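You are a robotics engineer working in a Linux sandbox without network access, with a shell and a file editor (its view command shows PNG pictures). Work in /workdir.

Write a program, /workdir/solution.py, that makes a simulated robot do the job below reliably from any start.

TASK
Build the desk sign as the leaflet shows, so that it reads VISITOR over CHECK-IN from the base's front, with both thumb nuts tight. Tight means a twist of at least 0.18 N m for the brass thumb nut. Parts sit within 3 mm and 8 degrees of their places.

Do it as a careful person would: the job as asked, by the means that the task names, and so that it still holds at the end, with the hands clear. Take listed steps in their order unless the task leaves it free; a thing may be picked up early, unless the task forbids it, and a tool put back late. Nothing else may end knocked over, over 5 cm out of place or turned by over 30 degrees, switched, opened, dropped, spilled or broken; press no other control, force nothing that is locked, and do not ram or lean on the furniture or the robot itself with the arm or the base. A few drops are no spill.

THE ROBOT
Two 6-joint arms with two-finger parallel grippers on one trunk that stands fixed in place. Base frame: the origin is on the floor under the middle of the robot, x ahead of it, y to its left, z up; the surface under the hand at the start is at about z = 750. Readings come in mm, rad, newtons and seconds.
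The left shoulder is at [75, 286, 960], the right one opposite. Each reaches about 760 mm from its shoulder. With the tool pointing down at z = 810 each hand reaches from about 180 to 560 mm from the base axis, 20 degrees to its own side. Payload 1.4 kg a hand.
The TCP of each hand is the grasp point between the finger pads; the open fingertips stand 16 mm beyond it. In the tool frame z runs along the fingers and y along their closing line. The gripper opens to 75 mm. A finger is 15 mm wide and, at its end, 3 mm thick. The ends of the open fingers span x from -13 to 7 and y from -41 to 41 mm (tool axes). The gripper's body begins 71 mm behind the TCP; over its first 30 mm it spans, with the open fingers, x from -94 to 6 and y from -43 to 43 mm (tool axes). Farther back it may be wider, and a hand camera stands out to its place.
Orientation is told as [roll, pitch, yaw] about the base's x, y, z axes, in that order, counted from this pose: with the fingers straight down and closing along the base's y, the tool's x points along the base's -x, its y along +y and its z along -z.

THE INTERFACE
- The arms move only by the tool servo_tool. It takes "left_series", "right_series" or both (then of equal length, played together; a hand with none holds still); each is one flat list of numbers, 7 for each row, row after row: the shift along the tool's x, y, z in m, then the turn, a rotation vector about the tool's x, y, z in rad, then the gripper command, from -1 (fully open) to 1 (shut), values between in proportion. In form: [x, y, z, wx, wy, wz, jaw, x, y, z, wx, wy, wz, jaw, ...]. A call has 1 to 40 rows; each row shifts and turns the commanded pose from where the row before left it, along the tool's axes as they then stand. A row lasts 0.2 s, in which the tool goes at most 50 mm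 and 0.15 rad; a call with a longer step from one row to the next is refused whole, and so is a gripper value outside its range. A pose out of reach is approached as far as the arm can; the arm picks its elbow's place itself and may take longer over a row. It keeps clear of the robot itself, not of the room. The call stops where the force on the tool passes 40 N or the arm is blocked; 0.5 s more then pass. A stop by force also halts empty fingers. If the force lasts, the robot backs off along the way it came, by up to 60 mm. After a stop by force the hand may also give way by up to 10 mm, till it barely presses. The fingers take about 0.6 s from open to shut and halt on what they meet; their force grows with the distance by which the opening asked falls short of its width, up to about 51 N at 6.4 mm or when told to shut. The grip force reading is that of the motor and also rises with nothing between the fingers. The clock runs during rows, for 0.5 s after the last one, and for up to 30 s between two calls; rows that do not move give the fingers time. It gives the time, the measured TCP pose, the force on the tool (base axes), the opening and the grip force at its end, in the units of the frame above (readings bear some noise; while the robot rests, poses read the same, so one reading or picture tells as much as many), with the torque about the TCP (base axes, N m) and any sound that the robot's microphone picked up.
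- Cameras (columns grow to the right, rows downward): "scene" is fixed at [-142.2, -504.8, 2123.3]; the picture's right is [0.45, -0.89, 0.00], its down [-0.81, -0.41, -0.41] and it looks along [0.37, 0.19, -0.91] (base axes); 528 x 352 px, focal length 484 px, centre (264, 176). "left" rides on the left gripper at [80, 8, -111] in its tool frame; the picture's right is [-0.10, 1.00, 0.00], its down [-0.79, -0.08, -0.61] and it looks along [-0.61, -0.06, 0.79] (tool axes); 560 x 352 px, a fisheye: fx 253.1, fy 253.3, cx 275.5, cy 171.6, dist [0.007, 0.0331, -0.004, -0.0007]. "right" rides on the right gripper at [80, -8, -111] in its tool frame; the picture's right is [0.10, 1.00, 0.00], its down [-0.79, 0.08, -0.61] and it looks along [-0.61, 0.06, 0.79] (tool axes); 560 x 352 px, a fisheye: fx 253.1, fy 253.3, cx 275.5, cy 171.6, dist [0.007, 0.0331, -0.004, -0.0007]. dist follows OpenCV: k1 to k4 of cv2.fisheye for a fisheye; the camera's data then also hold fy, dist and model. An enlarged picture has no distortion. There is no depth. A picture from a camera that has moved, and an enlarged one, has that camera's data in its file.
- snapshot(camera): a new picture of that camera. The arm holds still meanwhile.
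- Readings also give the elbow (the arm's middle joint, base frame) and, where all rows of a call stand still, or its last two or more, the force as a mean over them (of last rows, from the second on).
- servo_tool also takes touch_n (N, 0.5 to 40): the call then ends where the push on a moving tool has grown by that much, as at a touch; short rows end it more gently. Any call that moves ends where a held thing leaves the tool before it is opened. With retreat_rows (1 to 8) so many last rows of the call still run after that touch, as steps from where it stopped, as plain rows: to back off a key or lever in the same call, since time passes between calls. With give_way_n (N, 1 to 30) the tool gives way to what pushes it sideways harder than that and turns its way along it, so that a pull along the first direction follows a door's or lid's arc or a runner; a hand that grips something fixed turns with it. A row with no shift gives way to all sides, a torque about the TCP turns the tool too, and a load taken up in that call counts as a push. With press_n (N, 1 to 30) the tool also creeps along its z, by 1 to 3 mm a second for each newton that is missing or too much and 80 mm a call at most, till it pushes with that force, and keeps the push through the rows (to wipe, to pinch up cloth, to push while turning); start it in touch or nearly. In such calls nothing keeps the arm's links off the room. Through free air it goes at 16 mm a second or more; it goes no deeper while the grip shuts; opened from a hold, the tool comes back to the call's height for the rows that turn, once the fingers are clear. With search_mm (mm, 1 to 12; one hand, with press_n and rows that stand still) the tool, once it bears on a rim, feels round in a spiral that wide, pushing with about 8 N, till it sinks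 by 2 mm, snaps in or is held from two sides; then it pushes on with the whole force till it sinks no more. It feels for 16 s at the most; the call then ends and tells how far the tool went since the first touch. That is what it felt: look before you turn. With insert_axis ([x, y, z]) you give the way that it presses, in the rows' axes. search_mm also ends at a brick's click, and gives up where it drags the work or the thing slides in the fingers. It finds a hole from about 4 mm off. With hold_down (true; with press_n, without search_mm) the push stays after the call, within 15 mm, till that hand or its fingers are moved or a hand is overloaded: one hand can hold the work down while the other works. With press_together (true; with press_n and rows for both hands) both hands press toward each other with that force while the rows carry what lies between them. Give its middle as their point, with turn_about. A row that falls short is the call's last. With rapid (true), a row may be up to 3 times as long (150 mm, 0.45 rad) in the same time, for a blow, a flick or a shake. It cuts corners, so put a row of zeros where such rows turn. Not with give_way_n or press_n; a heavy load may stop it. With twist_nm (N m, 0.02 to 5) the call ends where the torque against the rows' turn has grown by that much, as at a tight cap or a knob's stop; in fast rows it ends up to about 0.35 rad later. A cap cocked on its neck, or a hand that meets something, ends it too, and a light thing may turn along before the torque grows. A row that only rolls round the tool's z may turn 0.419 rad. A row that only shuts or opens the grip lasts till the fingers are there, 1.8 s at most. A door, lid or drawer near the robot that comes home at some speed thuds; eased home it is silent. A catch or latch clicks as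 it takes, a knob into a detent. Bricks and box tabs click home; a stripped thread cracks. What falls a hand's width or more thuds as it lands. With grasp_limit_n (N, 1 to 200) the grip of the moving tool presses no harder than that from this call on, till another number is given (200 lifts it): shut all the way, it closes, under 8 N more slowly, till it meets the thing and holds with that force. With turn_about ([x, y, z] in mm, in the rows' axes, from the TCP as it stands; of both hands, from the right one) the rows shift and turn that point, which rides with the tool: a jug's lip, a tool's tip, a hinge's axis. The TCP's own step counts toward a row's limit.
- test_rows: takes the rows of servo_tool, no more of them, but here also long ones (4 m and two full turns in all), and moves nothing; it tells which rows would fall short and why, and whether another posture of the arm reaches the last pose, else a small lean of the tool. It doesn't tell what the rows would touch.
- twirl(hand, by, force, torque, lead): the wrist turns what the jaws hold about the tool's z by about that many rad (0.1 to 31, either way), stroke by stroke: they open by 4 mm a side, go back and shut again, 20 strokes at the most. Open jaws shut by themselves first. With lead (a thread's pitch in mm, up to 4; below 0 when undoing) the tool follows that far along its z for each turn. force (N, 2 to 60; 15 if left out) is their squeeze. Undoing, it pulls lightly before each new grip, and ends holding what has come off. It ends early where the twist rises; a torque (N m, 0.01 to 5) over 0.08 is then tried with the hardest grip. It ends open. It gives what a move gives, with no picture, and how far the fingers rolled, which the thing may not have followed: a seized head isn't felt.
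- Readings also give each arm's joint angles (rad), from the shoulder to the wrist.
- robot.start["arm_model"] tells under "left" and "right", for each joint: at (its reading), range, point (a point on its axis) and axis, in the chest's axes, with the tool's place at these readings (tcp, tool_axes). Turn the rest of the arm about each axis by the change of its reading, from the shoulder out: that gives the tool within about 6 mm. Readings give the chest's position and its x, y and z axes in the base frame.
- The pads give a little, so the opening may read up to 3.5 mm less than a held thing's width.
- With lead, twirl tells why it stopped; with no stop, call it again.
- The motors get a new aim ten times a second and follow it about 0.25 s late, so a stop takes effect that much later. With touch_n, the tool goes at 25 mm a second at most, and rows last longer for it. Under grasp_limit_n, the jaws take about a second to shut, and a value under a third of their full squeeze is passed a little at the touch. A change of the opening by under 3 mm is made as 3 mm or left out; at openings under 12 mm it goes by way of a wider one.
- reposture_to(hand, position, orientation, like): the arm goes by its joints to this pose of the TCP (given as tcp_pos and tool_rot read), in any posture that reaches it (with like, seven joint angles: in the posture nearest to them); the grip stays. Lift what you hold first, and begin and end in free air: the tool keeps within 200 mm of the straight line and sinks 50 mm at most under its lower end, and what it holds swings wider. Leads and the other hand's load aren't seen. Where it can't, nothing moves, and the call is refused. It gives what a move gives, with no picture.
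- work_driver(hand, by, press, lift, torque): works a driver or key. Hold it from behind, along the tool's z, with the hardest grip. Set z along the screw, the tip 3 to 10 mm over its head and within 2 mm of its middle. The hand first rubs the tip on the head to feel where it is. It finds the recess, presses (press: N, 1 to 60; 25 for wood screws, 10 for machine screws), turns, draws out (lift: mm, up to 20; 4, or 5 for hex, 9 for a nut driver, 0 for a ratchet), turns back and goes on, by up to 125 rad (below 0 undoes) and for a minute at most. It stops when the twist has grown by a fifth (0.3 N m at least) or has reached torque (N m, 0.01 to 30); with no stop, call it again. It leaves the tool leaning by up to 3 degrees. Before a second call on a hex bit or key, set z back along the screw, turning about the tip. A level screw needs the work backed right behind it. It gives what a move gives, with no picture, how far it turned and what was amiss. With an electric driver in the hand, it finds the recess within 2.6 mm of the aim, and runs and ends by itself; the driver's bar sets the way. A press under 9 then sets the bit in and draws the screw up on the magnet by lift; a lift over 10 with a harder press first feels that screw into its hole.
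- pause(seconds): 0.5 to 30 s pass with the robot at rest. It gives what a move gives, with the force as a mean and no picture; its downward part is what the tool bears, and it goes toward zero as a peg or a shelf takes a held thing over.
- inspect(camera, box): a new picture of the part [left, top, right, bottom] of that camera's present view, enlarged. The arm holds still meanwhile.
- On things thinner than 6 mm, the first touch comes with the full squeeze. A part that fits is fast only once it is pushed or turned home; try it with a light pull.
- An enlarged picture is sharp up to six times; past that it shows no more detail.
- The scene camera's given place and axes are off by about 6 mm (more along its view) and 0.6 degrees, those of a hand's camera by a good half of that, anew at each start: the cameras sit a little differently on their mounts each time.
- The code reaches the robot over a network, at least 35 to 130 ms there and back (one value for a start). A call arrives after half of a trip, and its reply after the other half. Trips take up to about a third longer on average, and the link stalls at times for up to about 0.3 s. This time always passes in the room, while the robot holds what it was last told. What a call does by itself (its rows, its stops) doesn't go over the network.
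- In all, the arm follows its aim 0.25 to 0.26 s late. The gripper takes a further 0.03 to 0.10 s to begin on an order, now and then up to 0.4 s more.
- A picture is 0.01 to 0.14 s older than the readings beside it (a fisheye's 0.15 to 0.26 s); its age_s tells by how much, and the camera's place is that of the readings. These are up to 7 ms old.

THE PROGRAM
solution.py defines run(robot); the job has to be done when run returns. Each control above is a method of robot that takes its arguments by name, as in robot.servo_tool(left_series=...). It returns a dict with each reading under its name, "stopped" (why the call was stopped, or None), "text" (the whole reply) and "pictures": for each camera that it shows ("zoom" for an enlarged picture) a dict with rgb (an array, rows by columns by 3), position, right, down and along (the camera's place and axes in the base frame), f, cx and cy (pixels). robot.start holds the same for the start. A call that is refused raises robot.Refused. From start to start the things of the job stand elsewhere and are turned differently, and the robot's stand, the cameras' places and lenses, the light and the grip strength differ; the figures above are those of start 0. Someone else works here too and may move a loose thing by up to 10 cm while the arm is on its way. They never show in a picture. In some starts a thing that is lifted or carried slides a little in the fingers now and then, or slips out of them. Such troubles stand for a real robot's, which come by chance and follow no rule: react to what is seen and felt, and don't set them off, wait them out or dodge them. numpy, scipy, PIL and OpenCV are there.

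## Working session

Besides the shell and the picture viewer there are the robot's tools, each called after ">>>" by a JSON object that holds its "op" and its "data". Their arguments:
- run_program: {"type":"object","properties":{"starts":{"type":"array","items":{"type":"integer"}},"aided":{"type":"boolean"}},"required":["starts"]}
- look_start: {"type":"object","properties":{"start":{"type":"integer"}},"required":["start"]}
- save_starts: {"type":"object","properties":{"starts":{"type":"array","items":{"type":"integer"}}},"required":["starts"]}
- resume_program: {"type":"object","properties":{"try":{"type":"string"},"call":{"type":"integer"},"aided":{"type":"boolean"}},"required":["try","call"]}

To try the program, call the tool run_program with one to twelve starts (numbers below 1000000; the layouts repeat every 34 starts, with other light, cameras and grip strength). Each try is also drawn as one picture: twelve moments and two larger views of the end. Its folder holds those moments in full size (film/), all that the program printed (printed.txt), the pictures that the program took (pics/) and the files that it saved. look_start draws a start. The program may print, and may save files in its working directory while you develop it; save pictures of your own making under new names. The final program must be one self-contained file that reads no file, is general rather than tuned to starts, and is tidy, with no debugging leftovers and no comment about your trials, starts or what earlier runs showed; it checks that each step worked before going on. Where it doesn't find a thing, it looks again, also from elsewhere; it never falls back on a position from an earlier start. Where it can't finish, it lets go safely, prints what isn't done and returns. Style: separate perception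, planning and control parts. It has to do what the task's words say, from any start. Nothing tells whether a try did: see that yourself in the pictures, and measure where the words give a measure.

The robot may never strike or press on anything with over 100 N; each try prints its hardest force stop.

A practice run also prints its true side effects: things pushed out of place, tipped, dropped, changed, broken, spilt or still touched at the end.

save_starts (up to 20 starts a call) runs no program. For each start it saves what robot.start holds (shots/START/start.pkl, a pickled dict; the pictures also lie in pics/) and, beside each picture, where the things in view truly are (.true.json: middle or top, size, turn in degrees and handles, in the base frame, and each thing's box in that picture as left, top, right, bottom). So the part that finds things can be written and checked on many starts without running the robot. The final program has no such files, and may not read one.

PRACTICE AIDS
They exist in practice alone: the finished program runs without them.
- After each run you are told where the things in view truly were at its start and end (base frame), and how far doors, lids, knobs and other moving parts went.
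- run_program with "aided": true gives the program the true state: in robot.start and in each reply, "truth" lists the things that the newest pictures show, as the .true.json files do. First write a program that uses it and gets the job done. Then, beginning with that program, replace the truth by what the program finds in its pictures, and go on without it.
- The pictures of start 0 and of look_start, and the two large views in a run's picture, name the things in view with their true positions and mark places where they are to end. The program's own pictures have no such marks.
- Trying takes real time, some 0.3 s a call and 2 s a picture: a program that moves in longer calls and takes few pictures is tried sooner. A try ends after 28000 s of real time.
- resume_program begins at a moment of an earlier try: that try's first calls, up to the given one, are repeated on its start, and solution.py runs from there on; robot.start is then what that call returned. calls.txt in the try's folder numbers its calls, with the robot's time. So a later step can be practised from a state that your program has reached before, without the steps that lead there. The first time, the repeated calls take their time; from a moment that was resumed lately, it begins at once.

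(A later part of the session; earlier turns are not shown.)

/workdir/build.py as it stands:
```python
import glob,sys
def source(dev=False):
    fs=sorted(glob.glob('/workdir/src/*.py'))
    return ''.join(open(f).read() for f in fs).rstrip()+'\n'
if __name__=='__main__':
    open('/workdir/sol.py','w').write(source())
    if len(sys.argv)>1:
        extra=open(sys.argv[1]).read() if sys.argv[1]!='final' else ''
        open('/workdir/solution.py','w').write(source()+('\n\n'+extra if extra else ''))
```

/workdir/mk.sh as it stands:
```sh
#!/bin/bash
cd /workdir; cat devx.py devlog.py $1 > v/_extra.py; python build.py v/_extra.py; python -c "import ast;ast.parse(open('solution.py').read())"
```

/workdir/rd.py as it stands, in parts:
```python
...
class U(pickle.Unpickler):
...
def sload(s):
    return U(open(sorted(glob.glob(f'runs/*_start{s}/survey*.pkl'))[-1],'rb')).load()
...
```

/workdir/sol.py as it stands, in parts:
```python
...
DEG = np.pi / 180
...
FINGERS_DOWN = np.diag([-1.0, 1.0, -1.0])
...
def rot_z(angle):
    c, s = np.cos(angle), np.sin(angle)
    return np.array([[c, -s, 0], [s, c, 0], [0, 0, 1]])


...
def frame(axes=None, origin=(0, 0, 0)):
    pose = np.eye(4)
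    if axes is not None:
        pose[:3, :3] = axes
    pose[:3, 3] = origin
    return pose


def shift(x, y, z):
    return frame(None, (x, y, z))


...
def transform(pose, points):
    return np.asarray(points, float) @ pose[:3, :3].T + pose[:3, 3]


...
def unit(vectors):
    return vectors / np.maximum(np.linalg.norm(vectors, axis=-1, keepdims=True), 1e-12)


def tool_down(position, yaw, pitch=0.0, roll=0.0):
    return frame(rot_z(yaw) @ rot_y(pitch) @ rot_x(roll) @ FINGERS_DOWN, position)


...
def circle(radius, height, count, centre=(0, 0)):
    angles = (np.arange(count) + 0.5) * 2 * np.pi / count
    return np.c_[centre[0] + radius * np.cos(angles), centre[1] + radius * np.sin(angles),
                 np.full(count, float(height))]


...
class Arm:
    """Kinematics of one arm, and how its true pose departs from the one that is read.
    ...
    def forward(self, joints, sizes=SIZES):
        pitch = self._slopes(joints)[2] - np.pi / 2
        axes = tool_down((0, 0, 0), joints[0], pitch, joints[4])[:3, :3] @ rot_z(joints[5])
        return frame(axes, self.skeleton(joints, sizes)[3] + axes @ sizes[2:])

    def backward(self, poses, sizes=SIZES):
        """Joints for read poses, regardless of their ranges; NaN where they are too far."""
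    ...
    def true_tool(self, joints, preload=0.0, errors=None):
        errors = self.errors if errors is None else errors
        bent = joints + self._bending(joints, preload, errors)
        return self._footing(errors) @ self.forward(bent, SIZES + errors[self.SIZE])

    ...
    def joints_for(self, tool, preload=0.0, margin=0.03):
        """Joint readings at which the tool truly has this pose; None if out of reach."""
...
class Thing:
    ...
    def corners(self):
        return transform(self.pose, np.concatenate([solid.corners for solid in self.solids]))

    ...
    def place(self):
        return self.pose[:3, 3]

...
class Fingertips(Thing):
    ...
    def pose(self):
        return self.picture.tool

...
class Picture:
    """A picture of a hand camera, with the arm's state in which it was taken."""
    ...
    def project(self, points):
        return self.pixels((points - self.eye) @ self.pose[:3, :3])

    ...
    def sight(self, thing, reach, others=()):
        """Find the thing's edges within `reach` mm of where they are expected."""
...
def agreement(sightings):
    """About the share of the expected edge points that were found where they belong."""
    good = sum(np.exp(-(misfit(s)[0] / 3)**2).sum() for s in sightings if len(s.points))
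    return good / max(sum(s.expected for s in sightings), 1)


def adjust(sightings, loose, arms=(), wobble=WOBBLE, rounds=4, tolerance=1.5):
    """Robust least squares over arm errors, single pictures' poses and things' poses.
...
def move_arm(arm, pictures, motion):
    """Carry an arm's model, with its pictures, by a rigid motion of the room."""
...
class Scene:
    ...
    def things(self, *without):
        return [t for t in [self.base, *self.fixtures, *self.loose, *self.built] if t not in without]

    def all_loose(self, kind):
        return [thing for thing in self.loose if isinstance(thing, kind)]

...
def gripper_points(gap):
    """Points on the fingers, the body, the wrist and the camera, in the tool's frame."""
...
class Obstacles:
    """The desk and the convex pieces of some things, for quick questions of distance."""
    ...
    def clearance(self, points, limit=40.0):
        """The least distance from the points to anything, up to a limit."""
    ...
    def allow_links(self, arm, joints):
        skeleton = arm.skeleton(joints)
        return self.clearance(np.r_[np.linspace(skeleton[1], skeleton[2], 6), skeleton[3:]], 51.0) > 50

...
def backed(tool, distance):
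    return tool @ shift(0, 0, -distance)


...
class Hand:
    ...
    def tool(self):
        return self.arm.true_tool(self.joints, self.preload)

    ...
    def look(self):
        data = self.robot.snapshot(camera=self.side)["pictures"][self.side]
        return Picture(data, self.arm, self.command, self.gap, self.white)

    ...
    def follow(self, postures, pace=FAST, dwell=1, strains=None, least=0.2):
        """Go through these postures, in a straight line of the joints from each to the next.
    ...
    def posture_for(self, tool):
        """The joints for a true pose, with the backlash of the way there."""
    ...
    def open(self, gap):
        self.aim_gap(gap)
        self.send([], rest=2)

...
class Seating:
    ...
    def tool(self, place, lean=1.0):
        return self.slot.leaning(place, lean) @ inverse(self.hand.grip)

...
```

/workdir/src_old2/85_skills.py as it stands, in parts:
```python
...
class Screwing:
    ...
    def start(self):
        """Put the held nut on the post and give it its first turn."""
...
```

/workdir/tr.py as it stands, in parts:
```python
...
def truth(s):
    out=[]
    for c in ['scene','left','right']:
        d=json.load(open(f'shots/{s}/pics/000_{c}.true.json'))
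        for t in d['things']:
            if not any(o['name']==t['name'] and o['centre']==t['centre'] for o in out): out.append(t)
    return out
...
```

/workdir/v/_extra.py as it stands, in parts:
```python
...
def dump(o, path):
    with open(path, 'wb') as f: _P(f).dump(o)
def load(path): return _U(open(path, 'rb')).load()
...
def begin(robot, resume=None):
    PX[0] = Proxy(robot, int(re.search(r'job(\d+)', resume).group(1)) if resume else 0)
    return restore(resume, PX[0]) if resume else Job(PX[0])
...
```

```bash
cd /workdir && cat rd.py; grep -n "def find_leaflet" -A32 src/50_find.py; cat > q11.py <<'E'
from rd import *
import sys
sc,th,p=U(open('runs/025_start32/k0336_confirm.pkl','rb')).load()
print(th.pose.round(2)); 
lf=[t for t in sc.fixtures if isinstance(t,Leaflet)][0]
print('leaf',lf.pose.round(2)); print('base',sc.base.pose.round(2))
print('tool',p.tool.round(2), p.joints)
ob=Obstacles([lf]); 
for d in (0,35,70): print(d,ob.clearance(transform(backed(p.tool,d),gripper_points(30))), ob.allow_links(p.arm,p.arm.joints_for(backed(p.tool,d),margin=0)) if p.arm.joints_for(backed(p.tool,d),margin=0) is not None else None)
im=cv2.resize(p.rgb[...,::-1],None,fx=2.5,fy=2.5,interpolation=cv2.INTER_CUBIC)
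for t in sc.things():
    for s in t.solids:
        if len(s.corners)>16 or isinstance(t,Stand): continue
        c=transform(t.pose,s.corners)
        for i in range(len(c)):
            for j in range(i):
                d=np.abs(s.corners[i]-s.corners[j])>1e-6
                if d.sum()==1 or (isinstance(t,Leaflet) and d.sum()==2 and not d[1]):
                    for uv in p.project(np.linspace(c[i],c[j],40)):
                        if np.abs(uv).max()<2000: cv2.circle(im,tuple(((uv+.5)*2.5).astype(int)),1,(0,255,0),-1)
cv2.imwrite('v/a.png',im)
E
python q11.py
```

```text
from off import *
import glob
import sol as S
class U(pickle.Unpickler):
    def find_class(s,m,n): return getattr(sol,n) if hasattr(sol,n) and m in('sol','__main__','solution') else super().find_class(m,n)
    def persistent_load(s,n): return getattr(sol,n)
def sload(s):
    return U(open(sorted(glob.glob(f'runs/*_start{s}/survey*.pkl'))[-1],'rb')).load()
def tletter(s,place):
    T=[t for t in truth(s%34) if 'tile' in t['name']]; t=min(T,key=lambda t:np.linalg.norm(place-t['centre']))
    if np.linalg.norm(place-t['centre'])>18: return None,None
    return ('-' if 'dash' in t['name'] else t['name'].split()[1].upper()),t
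if __name__=='__main__':
    ims=[]
    for s in map(int,sys.argv[1:]):
        D=sload(s); sc=D['scene']
        for t,pose,p in D['reads']:
            seen=Tile(pose); f=refine(seen,[p],sc.things(t),(4,2),np.r_[[1*DEG]*3,2.,2.,1.]); v,d=face_view(p,seen.pose,sc.things(t))
            im=np.zeros((200,130,3),'u1')
            if v is not None:
                sco=sorted((cv2.matchTemplate(np.rot90(v,2*tu).copy(),glyph(l),cv2.TM_CCOEFF_NORMED).max(),l,tu) for l in STROKES for tu in range(1+(l not in SAME_UPSIDE_DOWN)))
                w=cv2.resize(np.clip(v*220/np.percentile(v,99),0,255).astype('u1'),None,fx=2,fy=2); im[:w.shape[0],:w.shape[1]]=w[...,None]
                cv2.putText(im,f'{sco[-1][1]}{sco[-1][0]:.2f} {sco[-2][1]}{sco[-2][0]:.2f}',(0,170),0,.45,(0,255,255)); cv2.putText(im,f'{tletter(s,t.place)[0]} d{d:.1f} m{marking(v):.2f}',(0,190),0,.45,(0,255,255))
            else: cv2.putText(im,f'{tletter(s,t.place)[0]} none',(0,190),0,.45,(0,255,255))
            ims.append(im)
    mont(ims,'v/a.png',11)
118:def find_leaflet(pictures, base):
119-    """The leaning plane behind the base that shows the leaflet's dark plan of the sign."""
120-    def board(x, y, yaw):
121-        return base.pose @ frame(rot_z(yaw), (x, y, 0))
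122-
123-    step, low = 4.0, np.array([130.0, -330.0, 0.0])
124-    volume = np.stack([level_grid(z, step, low[:2], (450, 260)) for z in np.arange(0, 84, step)], 2)
125-    layers = shades(pictures, transform(base.pose, volume), 620.0)
126-    shade = (layers - np.ma.median(layers.reshape(len(layers), -1), axis=1)[:, None, None, None])
127-    shade = shade.mean(0).filled(0)
128-    y, z = (a.ravel() for a in np.meshgrid(np.arange(-215, -4, 5.0), np.arange(18, 90, 3.0)))
129-    border = (np.abs(np.c_[y, z] - Leaflet.plan_middle[1:]) - Leaflet.plan_half[1:]).max(1)
130-    dark, light = np.abs(border + 4) < 3, np.abs(border - 5) < 4
131-    probes = transform(Leaflet.face, np.c_[0 * y, y, z][dark | light])
132-    weights = (light / light.sum() - dark / dark.sum())[dark | light]
133-    places = level_grid(0, 3.0, (150, -90), (350, 110)).reshape(-1, 3)
134-    results = []
135-    for yaw in np.arange(-20, 21, 2) * DEG:
136-        cells = (places[:, None] + probes @ rot_z(yaw).T - low) / step
137-        scores = ndimage.map_coordinates(shade, np.moveaxis(cells, 2, 0), order=1) @ weights
138-        results.append((scores.max(), *places[scores.argmax(), :2], yaw))
139-    score, *where = max(results)
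140-    if score < 0.25:
141-        return None
142-    leaflet = Leaflet(board(*where))
143-    refine(leaflet, pictures, [base], (8, 5, 3, 2), ON_LEVEL, 650)
144-    return leaflet
145-
146-
147-def settled(pose, within=5 * DEG):
148-    """The pose set level if it is nearly so, and whether it was."""
149-    axis = np.abs(pose[2, :3]).argmax()
150-    upright = pose[:3, axis] * np.sign(pose[2, axis])
[[  -0.39   -0.92    0.    567.66]
 [   0.92   -0.39   -0.   -542.3 ]
 [   0.      0.      1.    772.22]
 [   0.      0.      0.      1.  ]]
leaf [[   1.      0.02    0.    609.49]
 [  -0.02    1.     -0.   -299.85]
 [  -0.      0.      1.    750.  ]
 [   0.      0.      0.      1.  ]]
base [[   1.      0.      0.    398.6 ]
 [  -0.      1.     -0.   -301.19]
 [  -0.      0.      1.    750.  ]
 [   0.      0.      0.      1.  ]]
tool [[  -0.88   -0.39    0.28  533.16]
 [  -0.37    0.92    0.13 -558.23]
 [  -0.31    0.01   -0.95  841.74]
 [   0.      0.      0.      1.  ]] [-0.52  1.09  0.67  1.07  0.24 -0.9 ]
0 40.0 True
35 40.0 True
70 40.0 True
```

View /workdir/v/a.png

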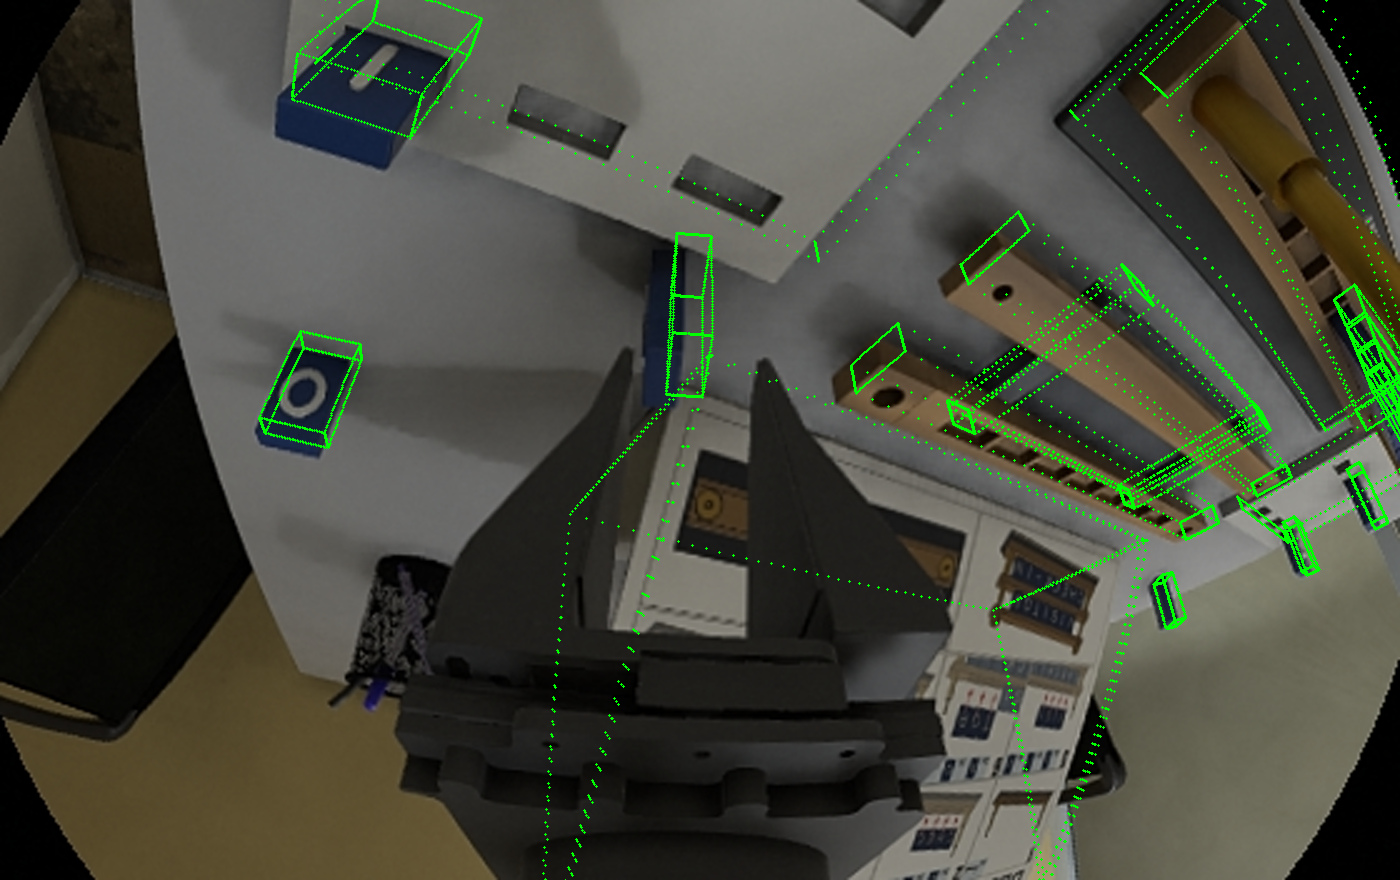

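```bash
cd /workdir && ls runs/025_start32 | grep -v -E "^(d0|k0|job)"; cat runs/025_start32/pics/378_right.json | head -c 1500; echo; cat runs/025_start32/printed.txt | tail; cat > e9.py <<'E'
def run(robot):
    print(robot.start['text'])
    for i in range(2):
        r = robot.pause(seconds=1.0); print(r['text'])
    r = robot.snapshot(camera='right'); r = robot.snapshot(camera='scene');  r = robot.inspect(camera='scene', box=[330,100,528,260])
E
./mk.sh e9.py
```

```text
calls.txt
film
film.png
log.txt
pics
printed.txt
solution.py
survey0.pkl
{"position": [437.3, -616.5, 925.4], "right": [-0.4654, 0.8752, -0.1326], "down": [0.4082, 0.345, 0.8452], "along": [0.7855, 0.3393, -0.5177], "f": 253.1, "cx": 275.5, "cy": 171.6, "fy": 253.3, "dist": [0.007, 0.0331, -0.004, -0.0007], "model": "fisheye", "age_s": 0.211}
t 682 recoveries 8 due 19 tile K in slot 5 of the lower row
```

>>> {"op": "resume_program", "data": {"try": "025_start32", "call": 335}}

```text
start 32: the program ran to its end; ended at 665 s after 5 calls; force stops 0; side effects: none; picture: runs/026_start32/film.png
truly, at the start (base frame, mm): slotted rail middle [566.0, -300.0, 771.0], turned -90.0 degrees; top rail middle [504.0, -300.0, 769.0], turned -90.0 degrees; letter c tile middle [291.0, 10.0, 774.0], turned -152.0 degrees; letter h tile middle [449.0, -600.0, 779.0], turned -90.0 degrees; letter e tile middle [635.0, -52.0, 774.0], turned 35.0 degrees; letter c tile middle [272.0, -377.0, 774.0], turned 142.0 degrees; letter k tile middle [577.0, -544.0, 774.0], turned 23.0 degrees; dash tile middle [313.0, -314.0, 774.0], turned 39.0 degrees; letter i tile middle [449.0, 0.0, 779.0], turned -90.0 degrees; letter n tile middle [323.0, -593.0, 774.0], turned -108.0 degrees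; letter v tile middle [339.0, -98.0, 774.0], turned 117.0 degrees; letter i tile middle [524.0, -652.0, 779.0], turned -90.0 degrees; letter s tile middle [525.0, 52.0, 779.0], turned -90.0 degrees; letter i tile middle [248.0, -661.0, 774.0], turned 35.0 degrees; letter t tile middle [407.0, 110.0, 774.0], turned 89.0 degrees; letter o tile middle [690.0, -668.0, 774.0], turned -82.0 degrees
truly, at the end (base frame, mm): slotted rail middle [566.0, -300.0, 771.0], turned -90.0 degrees; top rail middle [504.0, -300.0, 769.0], turned -90.0 degrees; letter c tile middle [409.0, -282.0, 789.0], turned -91.0 degrees; letter h tile middle [409.0, -214.0, 789.0], turned -90.0 degrees; letter e tile middle [409.0, -249.0, 789.0], turned -91.0 degrees; letter c tile middle [409.0, -180.0, 789.0], turned -91.0 degrees; letter k tile middle [577.0, -544.0, 774.0], turned 23.0 degrees; dash tile middle [313.0, -314.0, 774.0], turned 39.0 degrees; letter i tile middle [449.0, 0.0, 779.0], turned -90.0 degrees; letter n tile middle [323.0, -593.0, 774.0], turned -108.0 degrees; letter v tile middle [339.0, -98.0, 774.0], turned 117.0 degrees; letter i tile middle [525.0, -652.0, 779.0], turned -90.0 degrees; letter s tile middle [525.0, 52.0, 779.0], turned -90.0 degrees; letter i tile middle [248.0, -661.0, 774.0], turned 35.0 degrees; letter t tile middle [407.0, 110.0, 774.0], turned 89.0 degrees; letter o tile middle [690.0, -668.0, 774.0], turned -82.0 degrees
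t: 661.8
left_tcp_pos: [203.7, 527.1, 984.6]
left_tool_rot: [-0.016, -0.014, 0.972]
left_wrist_force: [0.0, 0.3, -0.2]
left_mean force: [-0.24, -0.07, -0.17]
left_moment: [-0.01, 0.02, 0.04]
left_finger_gap: 75.0
left_grasp_force: 0.1
left_joint angles: [-1.011, 0.143, 0.0, 1.653, 1.335, 1.553, -0.038]
left_elbow: [90.9, 349.0, 1221.0]
right_tcp_pos: [542.6, -571.1, 851.3]
right_tool_rot: [-0.103, -0.372, 0.435]
right_wrist_force: [-10.7, 7.4, -1.5]
right_mean force: [-10.27, 6.29, -1.58]
right_moment: [-0.05, -0.03, -0.06]
right_finger_gap: 29.7
right_grasp_force: 0.1
right_joint angles: [-0.522, 1.091, 0.0, 0.679, 1.066, 1.332, -0.901]
right_elbow: [279.9, -427.0, 1082.1]
right joints allow a turn about the tool's z of: [0.349, -1.047]
chest position: [0.1, 0.1, 960.1]
chest axes: [[1.0, 0.0, 0.0], [0.0, 1.0, 0.0], [0.0, 0.0, 1.0]]
t: 663.3
left_tcp_pos: [203.7, 527.1, 984.6]
left_tool_rot: [-0.016, -0.014, 0.972]
left_wrist_force: [-0.2, -0.6, -0.1]
left_mean force: [-0.36, -0.05, -0.1]
left_moment: [0.0, 0.03, 0.02]
left_finger_gap: 75.0
left_grasp_force: 0.1
left_joint angles: [-1.011, 0.143, 0.0, 1.653, 1.335, 1.553, -0.038]
left_elbow: [90.9, 349.0, 1221.0]
right_tcp_pos: [542.7, -571.1, 851.4]
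right_tool_rot: [-0.103, -0.372, 0.436]
right_wrist_force: [-9.7, 6.1, -1.4]
right_mean force: [-10.15, 6.35, -1.63]
right_moment: [-0.08, -0.04, -0.09]
right_finger_gap: 29.7
right_grasp_force: 0.0
right_joint angles: [-0.522, 1.091, 0.0, 0.679, 1.066, 1.332, -0.901]
right_elbow: [279.9, -427.0, 1082.1]
chest position: [0.1, 0.1, 960.1]
chest axes: [[1.0, 0.0, 0.0], [0.0, 1.0, 0.0], [0.0, 0.0, 1.0]]
t: 664.9
left_tcp_pos: [203.7, 527.1, 984.6]
left_tool_rot: [-0.016, -0.014, 0.972]
left_wrist_force: [0.3, -0.4, -0.3]
left_mean force: [-0.13, 0.05, 0.02]
left_moment: [0.01, 0.03, 0.03]
left_finger_gap: 75.0
left_grasp_force: 0.0
left_joint angles: [-1.011, 0.143, 0.0, 1.653, 1.333, 1.553, -0.038]
left_elbow: [90.9, 349.0, 1221.0]
right_tcp_pos: [542.8, -571.1, 851.4]
right_tool_rot: [-0.103, -0.372, 0.436]
right_wrist_force: [-8.7, 5.8, -1.6]
right_mean force: [-9.93, 5.89, -1.67]
right_moment: [-0.07, -0.03, -0.05]
right_finger_gap: 29.7
right_grasp_force: 0.1
right_joint angles: [-0.522, 1.093, 0.0, 0.677, 1.066, 1.332, -0.902]
right_elbow: [279.9, -427.0, 1082.1]
chest position: [0.1, 0.1, 960.1]
chest axes: [[1.0, 0.0, 0.0], [0.0, 1.0, 0.0], [0.0, 0.0, 1.0]]
```

```bash
cd /workdir && ls runs/026_start32/pics; cat > q12.py <<'E'
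from rd import *
import json
sc,th,p=U(open('runs/025_start32/k0336_confirm.pkl','rb')).load()
f=sorted(glob.glob('runs/026_start32/pics/*right.png'))[-1]
b=cv2.imread(f)[...,::-1]
d=json.load(open(f[:-3]+'json')); d['rgb']=b; print(d['position'],d['along'],d['age_s'])
print(cv2.phaseCorrelate(p.rgb[20:140,150:450,1].astype('f4'),b[20:140,150:450,1].astype('f4')))
for pic in (p,Picture(d,p.arm,p.joints+p.preload*.01,p.gap,p.white)):
    things=[sc.base,*sc.loose]
    for reach in (14,10,6,3,2):
        s=[pic.sight(t,reach,sc.things()) for t in things]
        adjust(s,{},wobble=np.r_[[2*DEG]*3,[10]*3],tolerance=max(1.5,reach*2))
    print(agreement(s),(pic.wobble[:3]/DEG).round(2),pic.wobble[3:].round(1), 'world',(pic.pose[:3,:3]@pic.wobble[3:]).round(1),(pic.pose[:3,:3]@pic.wobble[:3]/DEG).round(2))
print(p.preload, p.joints)
E
python q12.py
```

```text
381_right.json
381_right.png
382_scene.json
382_scene.png
383_zoom.json
383_zoom.png
[437.4, -616.5, 925.4] [0.7857, 0.3393, -0.5172] 0.205
((0.05879156682112807, -0.1697364451428669), 1.027922467549642)
0.8181908661506507 [-0.28 -0.28  0.24] [ 9.2 -5.8 -5. ] world [-10.9   4.6  -2.1] [ 0.16 -0.23 -0.36]
0.8158949219035458 [-0.29 -0.29  0.24] [ 8.9 -6.1 -5.4] world [-11.1   4.2  -2.1] [ 0.17 -0.24 -0.37]
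[-0.35  1.   -1.    1.    1.   -1.  ] [-0.52  1.09  0.67  1.07  0.24 -0.9 ]
```

```bash
cd /workdir && cat > q12.py <<'E'
from rd import *
rows=[]
for f in sorted(glob.glob(sys.argv[1]+'/k*_confirm.pkl')):
    sc,th,pic=U(open(f,'rb')).load()
    if pic.distortion is None: continue
    things=[sc.base,*[t for t in sc.loose if t is not th]]
    for reach in (12,6,3,2):
        s=[pic.sight(t,reach,sc.things()) for t in things]
        adjust(s,{},wobble=np.r_[[1*DEG]*3,[10]*3],tolerance=max(1.5,reach*2))
    j=pic.joints; R=rot_z(-j[0])@pic.pose[:3,:3]
    print(f[5:-12],pic.arm.side[0],f'{agreement(s):.2f} n{sum(x.expected for x in s)}',j.round(2),'bend %.2f'%(j[2]-.24),(R@pic.wobble[3:]).round(1),(R@pic.wobble[:3]/DEG).round(2))
E
python q12.py runs/025_start32; python q12.py runs/025_start3
```

```text
025_start32/k0070 r 0.95 n730 [-0.43 -0.    2.32  0.72 -0.02  0.23] bend 2.08 [1.  0.  0.3] [-0.06  0.14  0.1 ]
025_start32/k0084 r 0.71 n990 [-1.18 -0.04  2.46  0.71  0.66 -1.74] bend 2.22 [-0.2  2.   0. ] [0.16 0.38 0.03]
025_start32/k0143 r 0.82 n764 [-0.08 -0.05  2.47  0.67  0.68 -1.68] bend 2.23 [ 1.5 -0.8 -0.7] [ 0.17 -0.12 -0.12]
025_start32/k0202 r 0.82 n761 [-0.08 -0.05  2.47  0.67  0.68 -1.68] bend 2.23 [ 1.5 -0.7 -0.6] [ 0.15 -0.11 -0.07]
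025_start32/k0224 r 0.92 n347 [-0.75  1.02  0.73  1.27 -0.03  0.81] bend 0.49 [-5.3 -1.8 -0.3] [ 0.1   0.13 -0.36]
025_start32/k0240 r 0.81 n914 [-1.18  0.17  2.16  0.78  0.5  -1.73] bend 1.92 [ 0.1  1.6 -0.4] [ 0.27  0.36 -0.  ]
025_start32/k0261 r 0.77 n108 [ 0.4   0.91  1.04  0.56  0.09 -0.18] bend 0.80 [-1.8 -1.8 -1. ] [-0.02 -0.22  0.03]
025_start32/k0277 r 0.85 n415 [ 0.3   0.02  2.28  0.8   0.33 -1.81] bend 2.04 [ 1.2 -0.9 -0.7] [ 0.22 -0.05  0.09]
025_start32/k0299 r 0.87 n482 [ 1.01  0.39  1.78  0.69 -0.11  0.52] bend 1.54 [-1.2 -0.1 -0.1] [-0.03  0.31  0.2 ]
025_start32/k0336 r 0.85 n828 [-0.52  1.09  0.67  1.07  0.24 -0.9 ] bend 0.43 [-10.8  -1.9  -2. ] [ 0.25 -0.01 -0.3 ]
025_start3/k0069 r 0.85 n768 [ 0.08 -0.2   2.5   0.71  0.1  -0.43] bend 2.26 [ 0.  -0.3 -0.8] [ 0.07 -0.01  0.04]
025_start3/k0081 r 0.77 n981 [ 0.83  0.25  2.18  0.99 -0.64  2.  ] bend 1.94 [-0.2 -1.6 -1. ] [-0.26 -0.29  0.02]
025_start3/k0105 r 0.96 n228 [-0.55  0.77  1.22  1.17  0.02  1.12] bend 0.98 [-0.3 -1.1 -0.1] [-0.08  0.02 -0.25]
025_start3/k0121 r 0.85 n524 [ 0.11  0.09  2.28  0.88 -0.5   1.74] bend 2.04 [ 0.3 -1.6 -0.9] [-0.12 -0.19 -0.05]
025_start3/k0144 l 0.84 n852 [-0.41  1.04  0.77  0.93 -0.4   0.79] bend 0.53 [-0.2 -3.3  0.7] [-0.02  0.09 -0.33]
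025_start3/k0161 r 0.82 n502 [ 0.63  0.41  1.85  0.89  0.37 -1.42] bend 1.61 [-0.4 -0.  -0.4] [ 0.03  0.04 -0.01]
025_start3/k0183 l 0.91 n346 [-0.06  0.56  1.6   0.97 -0.01 -0.3 ] bend 1.36 [-0.3 -2.5  0.4] [ 0.21  0.08 -0.26]
025_start3/k0200 r 0.83 n532 [ 0.72  0.2   2.13  0.51  0.14 -0.28] bend 1.89 [-0.4 -0.3 -0.4] [ 0.07 -0.02  0.11]
025_start3/k0224 r 0.78 n106 [-0.13  1.09  0.88  0.62 -0.68  1.  ] bend 0.64 [0.6 3.1 0.9] [-0.2   0.16  0.01]
025_start3/k0238 r 0.89 n427 [-0.38  0.02  2.28  0.87  0.01  1.75] bend 2.04 [-0.6 -0.5 -1. ] [ 0.03 -0.15 -0.16]
025_start3/k0257 r 0.91 n144 [ 0.89  0.94  0.86  1.09  0.25 -0.62] bend 0.62 [-0.3  0.6  1.4] [-0.08  0.11  0.12]
025_start3/k0279 r 0.88 n111 [ 0.72  1.14  0.56  1.24  0.29 -0.79] bend 0.32 [0.7 0.8 0.6] [0.1  0.26 0.15]
025_start3/k0302 r 0.90 n690 [-0.04  0.22  2.1   0.87  0.03  0.42] bend 1.86 [ 0.2 -0.6 -0.3] [ 0.   -0.02  0.02]
025_start3/k0316 r 0.87 n651 [ 0.11 -0.05  2.36  0.88  0.02 -1.42] bend 2.12 [ 0.5 -1.8 -0.5] [0.16 0.08 0.  ]
025_start3/k0372 r 0.85 n544 [ 0.39  0.46  1.64  1.    0.18 -1.13] bend 1.40 [-0.3 -1.1 -0.2] [ 0.09 -0.01 -0.05]
025_start3/k0395 r 0.90 n540 [ 0.21 -0.07  2.36  0.85  0.2  -1.33] bend 2.12 [ 0.4 -1.6 -0.3] [0.15 0.07 0.  ]
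025_start3/k0475 r 0.86 n742 [0.23 1.07 0.77 1.49 0.06 0.26] bend 0.53 [-0.6 -1.3 -0.5] [ 0.   -0.18 -0.04]
025_start3/k0490 r 0.94 n418 [-0.33  0.58  1.93  1.08  0.36  0.7 ] bend 1.69 [ 1.3 -1.1  0.1] [0.17 0.06 0.14]
025_start3/k0507 r 0.69 n221 [ 0.77  0.45  1.74  1.06  0.2  -1.82] bend 1.50 [ 0.5 -0.7 -0.7] [-0.11  0.12 -0.11]
025_start3/k0538 r 0.88 n545 [ 0.2  -0.07  2.35  0.85  0.2  -1.33] bend 2.11 [ 0.7 -2.2 -0.3] [0.19 0.09 0.04]
025_start3/k0606 r 0.90 n806 [ 0.19  0.44  1.83  0.66 -0.02  0.23] bend 1.59 [ 0.1 -1.5 -0.2] [0.1  0.05 0.07]
025_start3/k0619 r 0.88 n446 [-0.37  0.92  1.35  1.42  0.08  0.17] bend 1.11 [ 0.4 -0.4  0.9] [-0.1   0.12  0.08]
025_start3/k0637 r 0.80 n442 [ 0.85  0.54  1.62  1.02  0.03 -0.69] bend 1.38 [-0.5 -1.6  0.5] [ 0.16  0.03 -0.05]
025_start3/k0653 r 0.88 n548 [ 0.21 -0.08  2.35  0.86  0.2  -1.32] bend 2.11 [ 0.7 -2.2 -0.2] [ 0.2   0.12 -0.03]
025_start3/k0687 r 0.87 n546 [ 0.21 -0.06  2.34  0.86  0.19 -1.32] bend 2.10 [ 1.  -2.3  0. ] [0.23 0.15 0.1 ]
```

```bash
cd /workdir && cat > e9.py <<'E'
def run(robot):
    job = begin(robot, '/workdir/runs/025_start32/job0336.pkl'); h = job.hands['right']; sc = job.scene
    print((h.arm.errors/Arm.UNITS).round(2))
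    def probe():
        pic = h.look(); things=[sc.base,*sc.loose]
        for reach in (12,6,3,2):
            s=[pic.sight(t,reach,sc.things()) for t in things]
            adjust(s,{},wobble=np.r_[[1*DEG]*3,[10]*3],tolerance=max(1.5,reach*2))
        j=pic.joints; R=rot_z(-j[0])@pic.pose[:3,:3]
        print(f'{agreement(s):.2f}',j.round(2),(R@pic.wobble[3:]).round(1),(R@pic.wobble[:3]/DEG).round(2), h.reading['right_wrist_force'], (h.command-h.joints).round(3))
    probe(); t=h.tool; inward=-unit(np.r_[(t[:3,3]-h.arm.foot)[:2],0])
    for d in (5,15,30,60,100,60,30,15,5,0):
        h.follow([h.posture_for(shift(*inward*d)@t)],20); probe()
E
./mk.sh e9.py
```

```text
(no output)
```

>>> {"op": "resume_program", "data": {"try": "025_start32", "call": 336}}

```text
start 32: the program ran to its end; ended at 685 s after 21 calls; force stops 0; side effects: none; picture: runs/027_start32/film.png
truly, at the start (base frame, mm): slotted rail middle [566.0, -300.0, 771.0], turned -90.0 degrees; top rail middle [504.0, -300.0, 769.0], turned -90.0 degrees; letter c tile middle [291.0, 10.0, 774.0], turned -152.0 degrees; letter h tile middle [449.0, -600.0, 779.0], turned -90.0 degrees; letter e tile middle [635.0, -52.0, 774.0], turned 35.0 degrees; letter c tile middle [272.0, -377.0, 774.0], turned 142.0 degrees; letter k tile middle [577.0, -544.0, 774.0], turned 23.0 degrees; dash tile middle [313.0, -314.0, 774.0], turned 39.0 degrees; letter i tile middle [449.0, 0.0, 779.0], turned -90.0 degrees; letter n tile middle [323.0, -593.0, 774.0], turned -108.0 degrees; letter v tile middle [339.0, -98.0, 774.0], turned 117.0 degrees; letter i tile middle [524.0, -652.0, 779.0], turned -90.0 degrees; letter s tile middle [525.0, 52.0, 779.0], turned -90.0 degrees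; letter i tile middle [248.0, -661.0, 774.0], turned 35.0 degrees; letter t tile middle [407.0, 110.0, 774.0], turned 89.0 degrees; letter o tile middle [690.0, -668.0, 774.0], turned -82.0 degrees
truly, at the end (base frame, mm): slotted rail middle [566.0, -300.0, 771.0], turned -90.0 degrees; top rail middle [504.0, -300.0, 769.0], turned -90.0 degrees; letter c tile middle [409.0, -282.0, 789.0], turned -91.0 degrees; letter h tile middle [409.0, -214.0, 789.0], turned -90.0 degrees; letter e tile middle [409.0, -249.0, 789.0], turned -91.0 degrees; letter c tile middle [409.0, -180.0, 789.0], turned -91.0 degrees; letter k tile middle [577.0, -544.0, 774.0], turned 23.0 degrees; dash tile middle [313.0, -314.0, 774.0], turned 39.0 degrees; letter i tile middle [449.0, 0.0, 779.0], turned -90.0 degrees; letter n tile middle [323.0, -593.0, 774.0], turned -108.0 degrees; letter v tile middle [339.0, -98.0, 774.0], turned 117.0 degrees; letter i tile middle [525.0, -652.0, 779.0], turned -90.0 degrees; letter s tile middle [525.0, 52.0, 779.0], turned -90.0 degrees; letter i tile middle [248.0, -661.0, 774.0], turned 35.0 degrees; letter t tile middle [407.0, 110.0, 774.0], turned 89.0 degrees; letter o tile middle [690.0, -668.0, 774.0], turned -82.0 degrees
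[-0.22  0.21  0.47  6.42  1.24 -0.04 -0.01 -0.27 -0.03 16.9  -3.74 -5.71  0.4  -0.05  0.18 -0.95  0.71 -4.43  0.31 -0.28  0.08  0.14  0.79 -0.78 -0.1  -0.09 -0.03 -0.08 -0.1  -0.07 -0.27 -0.57 -0.65
  0.35 -1.87]
0.81 [-0.52  1.09  0.67  1.07  0.24 -0.9 ] [-11.1  -1.4  -2. ] [ 0.26 -0.09 -0.27] [-10.5, 5.9, -1.2] [-0.    0.01 -0.01  0.01  0.01 -0.01]
0.83 [-0.52  1.07  0.76  1.03  0.24 -0.9 ] [-8.1 -2.7 -2.1] [ 0.22 -0.11 -0.37] [9.4, -5.0, -0.4] [-0.   -0.01  0.01 -0.01  0.01 -0.01]
0.82 [-0.52  0.99  0.89  0.96  0.23 -0.9 ] [-5.  -1.8 -1.5] [ 0.13 -0.08 -0.32] [8.7, -5.2, 0.8] [-0.   -0.01  0.01 -0.01 -0.01  0.01]
0.84 [-0.52  0.9   1.04  0.89  0.24 -0.9 ] [-2.6 -1.4 -1.2] [ 0.16  0.02 -0.26] [9.6, -5.4, 0.7] [-0.   -0.01  0.01 -0.01  0.01  0.01]
0.79 [-0.53  0.75  1.29  0.78  0.24 -0.9 ] [-0.6 -1.6 -1. ] [ 0.17 -0.01 -0.22] [7.5, -5.2, 0.1] [-0.   -0.01  0.01 -0.01  0.01 -0.01]
0.82 [-0.53  0.6   1.55  0.68  0.24 -0.91] [ 0.5 -1.2 -0.5] [ 0.01  0.1  -0.17] [6.1, -4.0, -0.2] [-0.   -0.01  0.01 -0.01 -0.01 -0.01]
0.81 [-0.52  0.74  1.3   0.79  0.23 -0.9 ] [-0.  -0.8  0.4] [ 0.16  0.06 -0.12] [-8.4, 5.5, -0.6] [ 0.    0.02 -0.02  0.01 -0.01 -0.01]
0.82 [-0.52  0.91  1.01  0.92  0.24 -0.91] [-2.5 -0.2 -0.2] [ 0.25 -0.12 -0.12] [-9.8, 5.2, -0.7] [ 0.    0.02 -0.02  0.01  0.01 -0.01]
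0.82 [-0.52  0.98  0.9   0.96  0.24 -0.9 ] [-4.1 -1.1 -0.1] [ 0.26 -0.06 -0.25] [-10.0, 7.3, -1.2] [ 0.    0.02 -0.02  0.01  0.01  0.01]
0.81 [-0.52  1.06  0.73  1.04  0.23 -0.9 ] [-8.7 -0.9 -1. ] [ 0.21 -0.1  -0.23] [-7.2, 3.7, -0.7] [ 0.    0.02 -0.02  0.01 -0.01  0.01]
0.82 [-0.52  1.08  0.7   1.06  0.23 -0.9 ] [-9.7 -0.9 -1.7] [ 0.2  -0.13 -0.23] [-10.8, 6.2, -0.3] [ 0.    0.02 -0.02  0.01 -0.01 -0.01]
```

```bash
cd /workdir && ls runs/*/survey*.pkl | tr '\n' ' '; ls cal; cat off.py q10.py; sed -n 1,60p src/50_find.py; grep -n "def calibrate_arm" -A45 src/50_find.py
```

```text
runs/022_start1/survey.pkl runs/022_start17/survey.pkl runs/023_start23/survey.pkl runs/023_start24/survey.pkl runs/023_start25/survey.pkl runs/023_start26/survey.pkl runs/023_start27/survey.pkl runs/023_start28/survey.pkl runs/024_start29/survey0.pkl runs/024_start30/survey0.pkl runs/024_start33/survey0.pkl runs/025_start29/survey0.pkl runs/025_start3/survey0.pkl runs/025_start31/survey0.pkl runs/025_start32/survey0.pkl cal0.pkl
cal1.pkl
cal10.pkl
cal11.pkl
cal12.pkl
cal13.pkl
cal14.pkl
cal15.pkl
cal16.pkl
cal17.pkl
cal18.pkl
cal19.pkl
cal2.pkl
cal20.pkl
cal21.pkl
cal22.pkl
cal3.pkl
cal4.pkl
cal5.pkl
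cal6.pkl
cal7.pkl
cal8.pkl
cal9.pkl
"""offline helpers"""
import sys,os,time,pickle; sys.path.insert(0,'/workdir')
os.environ['OMP_NUM_THREADS']='1'; os.environ['OPENBLAS_NUM_THREADS']='1'
if not os.environ.get('NB'): os.system('python /workdir/build.py')
from sol import *
import sol, xl, sv
from mont import mont
from tr import truth
np.set_printoptions(precision=2,suppress=True,linewidth=200,legacy="1.25")
def survey(s):
    d=sv.load(s); arms={}; pics={'left':[],'right':[]}; zoom={}
    for p in d['pics']:
        side=p['side']
        if side not in arms: arms[side]=Arm(side,inverse(xl.read(p['reading'],side))@camera_pose(p))
        q=Picture(p,arms[side],arms[side].backward(p['cmd']),75.,np.zeros(3,'f4')); q.tag=p['tag']
        if p['tag']=='fingers': zoom[side]=q
        else: pics[side].append(q)
    for side in pics:
        w=balance_white(pics[side])
        for q in pics[side]+[zoom[side]]: q.white=w
    return arms,pics,zoom
def ortho(pics,z,x=(100,750),y=(-800,450),step=2.,far=450):
    X,Y=np.meshgrid(np.arange(x[1],x[0],-step),np.arange(y[1],y[0],-step),indexing='ij'); P=np.stack([X,Y,np.full_like(X,z)],-1)
    acc=np.zeros(X.shape+(3,)); W=np.zeros(X.shape)+1e-12
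    for p in pics:
        seen,_=p.shows('blue',P); dist=np.linalg.norm(P-p.eye,axis=-1); w=seen*(dist<far)*(300/dist)**4
        acc+=w[...,None]*sample(p.rgb,p.project(P)); W+=w
    return np.clip(acc/W[...,None]*1.3,0,255).astype('u1')[...,::-1].copy()
def draw(p,sightings,scale=2,gam=.75):
    im=cv2.resize((255*(p.rgb[...,::-1]/255.)**gam).astype('u1'),None,fx=scale,fy=scale,interpolation=cv2.INTER_CUBIC)
    for s in sightings:
        if s.picture is p and len(s.points):
            e=misfit(s)[0]
            for uv,k in zip(p.project(transform(s.thing.pose,s.points)),e):
                cv2.circle(im,tuple(int(round(v*16)) for v in (uv+.5)*scale-.5),14,(0,255,0) if abs(k)<2.5 else (0,0,255),-1,cv2.LINE_AA,4)
    return im
from rd import *
from k9 import rebuild
for s in map(int,sys.argv[1:]):
    D=sload(s); t0=time.time(); old=D['scene']; sc=rebuild(D); dt=time.time()-t0
    T=sc.all_loose(Tile); pairs=[(t,min(T,key=lambda m:np.linalg.norm(m.place-t['centre']))) for t in truth(s%34) if 'tile' in t['name']]
    a,b=np.array([(t['centre'][0]+1j*t['centre'][1],m.place[0]+1j*m.place[1]) for t,m in pairs]).T; r=((a-a.mean())*(b-b.mean()).conj()).sum(); r/=abs(r)
    print(s,round(dt),'s',len(T),len(sc.all_loose(Nut)),len(sc.all_loose(Rail)),'xy',np.sort(abs(r*(b-b.mean())-(a-a.mean()))).round(1)[[7,-2,-1]],'z',max(abs(t['centre'][2]-m.place[2]) for t,m in pairs).round(1),'fits',np.sort([agreement(sight_all(D['survey'],[t],2,sc.things())) for t in sc.loose])[:4],flush=True)

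# ======================================================================================
# Perception: finding the things
# ======================================================================================

WORK_LOW, WORK_HIGH = np.array([100.0, -860.0]), np.array([800.0, 600.0])


def level_grid(height, step, low=WORK_LOW, high=WORK_HIGH):
    x, y = np.meshgrid(np.arange(low[0], high[0], step), np.arange(low[1], high[1], step),
                       indexing="ij")
    return np.stack([x, y, np.full_like(x, height)], -1)


def poll(pictures, name, points, far=480.0, things=()):
    """In how many pictures each point is seen, and in what share of them it has that colour."""
    views, hits = np.zeros(points.shape[:-1]), np.zeros(points.shape[:-1])
    for picture in pictures:
        near = ((points - picture.eye)**2).sum(-1) < far**2
        if near.any():
            seen, hit = picture.shows(name, points[near])
            clear = ~picture.hidden(points[near], things)
            views[near] += seen & clear
            hits[near] += hit & clear
    return views, hits / np.maximum(views, 1)


def shades(pictures, points, far):
    """The log brightness of the points in each picture, masked where they aren't seen."""
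    layers = []
    for picture in pictures:
        seen = picture.shows("open", points)[0] & (((points - picture.eye)**2).sum(-1) < far**2)
        grey = np.log(sample(picture.rgb.mean(2), picture.project(points)) + 6)
        layers.append(np.ma.array(grey, mask=~seen))
    return np.ma.stack(layers)


def match_pattern(evidence, grid, pattern, yaws, apart, count):
    """The best poses on the desk of a pattern in a map, with their scores."""
    step = grid[1, 0, 0] - grid[0, 0, 0]
    offsets = level_grid(0, step, (-190, -190), (190.5, 190.5))
    best, turn = np.full(evidence.shape, -np.inf), np.zeros(evidence.shape)
    for yaw in yaws:
        kernel = sum(weight * region / region.sum() for weight, region
                     in pattern(*np.moveaxis(offsets @ rot_z(yaw), 2, 0)[:2]))
        score = cv2.filter2D(evidence.astype(np.float32), -1, kernel.astype(np.float32),
                             borderType=cv2.BORDER_CONSTANT)
        turn[score > best] = yaw
        best = np.maximum(best, score)
    matches = []
    for _ in range(count):
        cell = np.unravel_index(best.argmax(), best.shape)
        pose = frame(rot_z(turn[cell]), (*grid[cell][:2], DESK))
        matches.append((best[cell], pose))
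        best[np.all(np.abs(transform(inverse(pose), grid)[..., :2]) < apart, axis=-1)] = -np.inf
    return matches


def wood_strips(pictures, half_width, height, yaws):
    """Poses on the desk of the long wooden strips, the most distinct first."""
290:def calibrate_arm(arm, pictures):
291-    """Fit one arm's errors to its own pictures; gives its fingers' sighting and its base."""
292-    def standing(tile):
293-        return raised(settled(tile.pose)[0], SPOT_HEIGHT - 2 - tile.place[2]), UPRIGHT
294-
295-    fingers = sight_fingers(arm, pictures)
296-    align_roughly(arm, pictures)
297-    tiles = find_loose(Tile, pictures, [], plain=True, least=0.4)
298-    for reach in (5, 4, 3):
299-        sightings = sight_all(pictures, tiles, reach)
300-        adjust([fingers, *sightings], {t: standing(t) for t in tiles}, [arm], tolerance=reach)
301-        tiles = [t for t in tiles if agreement([s for s in sightings if s.thing is t]) > 0.4]
302-    base = find_base(pictures)
303-    if base is not None:
304-        refine(base, pictures, tiles, (10, 6, 4), np.r_[[2 * DEG] * 3, [10.0] * 3], 700)
305-        level = frame(rot_z(heading(base.pose[:3, 0])), (*base.place[:2], DESK))
306-        for reach in (4, 3):
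307-            loose = {base: (level, ON_LEVEL), **{t: standing(t) for t in tiles}}
308-            sightings = sight_all(pictures, [base, *tiles], reach)
309-            adjust([fingers, *sightings], loose, [arm], tolerance=reach)
310-        if agreement([s for s in sightings if s.thing is base]) < 0.3:
311-            base = None
312-    return fingers, base
313-
314-
315-def move_arm(arm, pictures, motion):
316-    """Carry an arm's model, with its pictures, by a rigid motion of the room."""
317-    foot = shift(*arm.foot)
318-    moved = inverse(foot) @ motion @ foot @ twist_frame(arm.errors[Arm.FOOT])
319-    arm.errors[Arm.FOOT] = np.r_[rotation_vector(moved), moved[:3, 3]]
320-    for picture in pictures:
321-        picture.update()
322-
```

```bash
cd /workdir && cat k9.py; python - <<'E'
import os; os.environ['NB']='1'
from rd import *
C=U(open('cal/cal5.pkl','rb')).load(); print(C.keys())
def gauge(s,tiles):
    pairs=[(t,min(tiles,key=lambda m:np.linalg.norm(m.place-t['centre']))) for t in truth(s%34) if 'tile' in t['name']]
    pairs=[(t,m) for t,m in pairs if np.linalg.norm(m.place-t['centre'])<30]
    a,b=np.array([(t['centre'][0]+1j*t['centre'][1],m.place[0]+1j*m.place[1]) for t,m in pairs]).T; r=((a-a.mean())*(b-b.mean()).conj()).sum(); r/=abs(r)
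    o=a.mean()-r*b.mean(); return frame(rot_z(np.angle(r)),(o.real,o.imag,0))
out=[]
for s in [1,17,23,24,25,26,27,28,29,30,33,3,31,32]:
    D=sload(s); G=gauge(s,D['scene'].all_loose(Tile))
    st=pickle.load(open(f'shots/{s}/start.pkl','rb'))
    for side,arm in D['arms'].items():
        move_arm(arm,[],G); e=arm.errors/Arm.UNITS
        read=frame(Rotation.from_euler('xyz',st[side+'_tool_rot']).as_matrix()@FINGERS_DOWN,st[side+'_tcp_pos'])
        j=arm.backward(read); sg=np.sign(arm.foot[1])
        j2=arm.backward(tool_down((350,sg*200,800),0,0))
        print(s,side[0],'g',-G[:2,3].round(0),e[:6].round(1),e[6:12].round(1),'start',read[:3,3].round(),(arm.true_tool(j)-read)[:3,3].round(1),'work',(arm.true_tool(j2)-arm.forward(j2))[:3,3].round(1))
        out.append((s,side,arm,j))
pickle.dump(out,open('v/arms.pkl','wb'))
E
```

```text
from rd import *
def rebuild(D):
    surveys={}
    for side in ('right','left'):
        arm=D['arms'][side]; arm.errors=Arm.TYPICAL.copy(); surveys[arm]=[p for p in D['survey'] if p.arm is arm]
        for p in surveys[arm]: p.wobble=np.zeros(6); p.response=None; p.preload=np.clip(2*p.preload,-1,1); p.update()
    return Scene(surveys)
def offs(p,sc):
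    out=[]
    for t in sc.all_loose(Tile):
        if np.linalg.norm(t.place-p.eye)<330 and p.shows('open',t.corners)[0].all():
            seen=Tile(t.pose); f=refine(seen,[p],sc.things(t),(6,4,2),spread_along(frame(np.linalg.svd((t.place-p.eye)[None])[2][::-1].T),np.r_[[1e-4]*3,8,8,.01]),900)
            if f>.6: out.append(np.linalg.norm(seen.place-t.place))
    return out
if __name__=='__main__':
  for s in map(int,sys.argv[1:]):
    D=sload(s); t0=time.time(); sc=rebuild(D); dt=time.time()-t0; E={}
    pairs=[(t['centre'][0]+1j*t['centre'][1],(lambda m:m.place[0]+1j*m.place[1])(min(sc.all_loose(Tile),key=lambda m:np.linalg.norm(m.place-t['centre'])))) for t in truth(s) if 'tile' in t['name']]
    a,b=np.array(pairs).T; r=((a-a.mean())*(b-b.mean()).conj()).sum(); k=abs(r)/(abs(a-a.mean())**2).sum(); r/=abs(r); print(s,round(k,4),round(dt),'s; err',np.sort(abs(r*(b-b.mean())-(a-a.mean()))).round(1)[[7,-2,-1]],len(sc.loose))
    for p,k,h,c,_ in D.get('extra',[]):
        p.preload=preload_of(c,p.joints); p.wobble=np.zeros(6); p.update(); E.setdefault((p.arm.side,k),[]).extend(offs(p,sc))
    print('   ',{k:np.percentile(v,(50,90,100)).round(1) for k,v in E.items()},flush=True)
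dict_keys(['arms', 'pics', 'base', 'rails', 'tiles', 'nuts', 'trays', 'leaflet', 'stand'])Traceback (most recent call last):
  File "<stdin>", line 14, in <module>
ValueError: operands could not be broadcast together with shapes (31,) (35,) 
```

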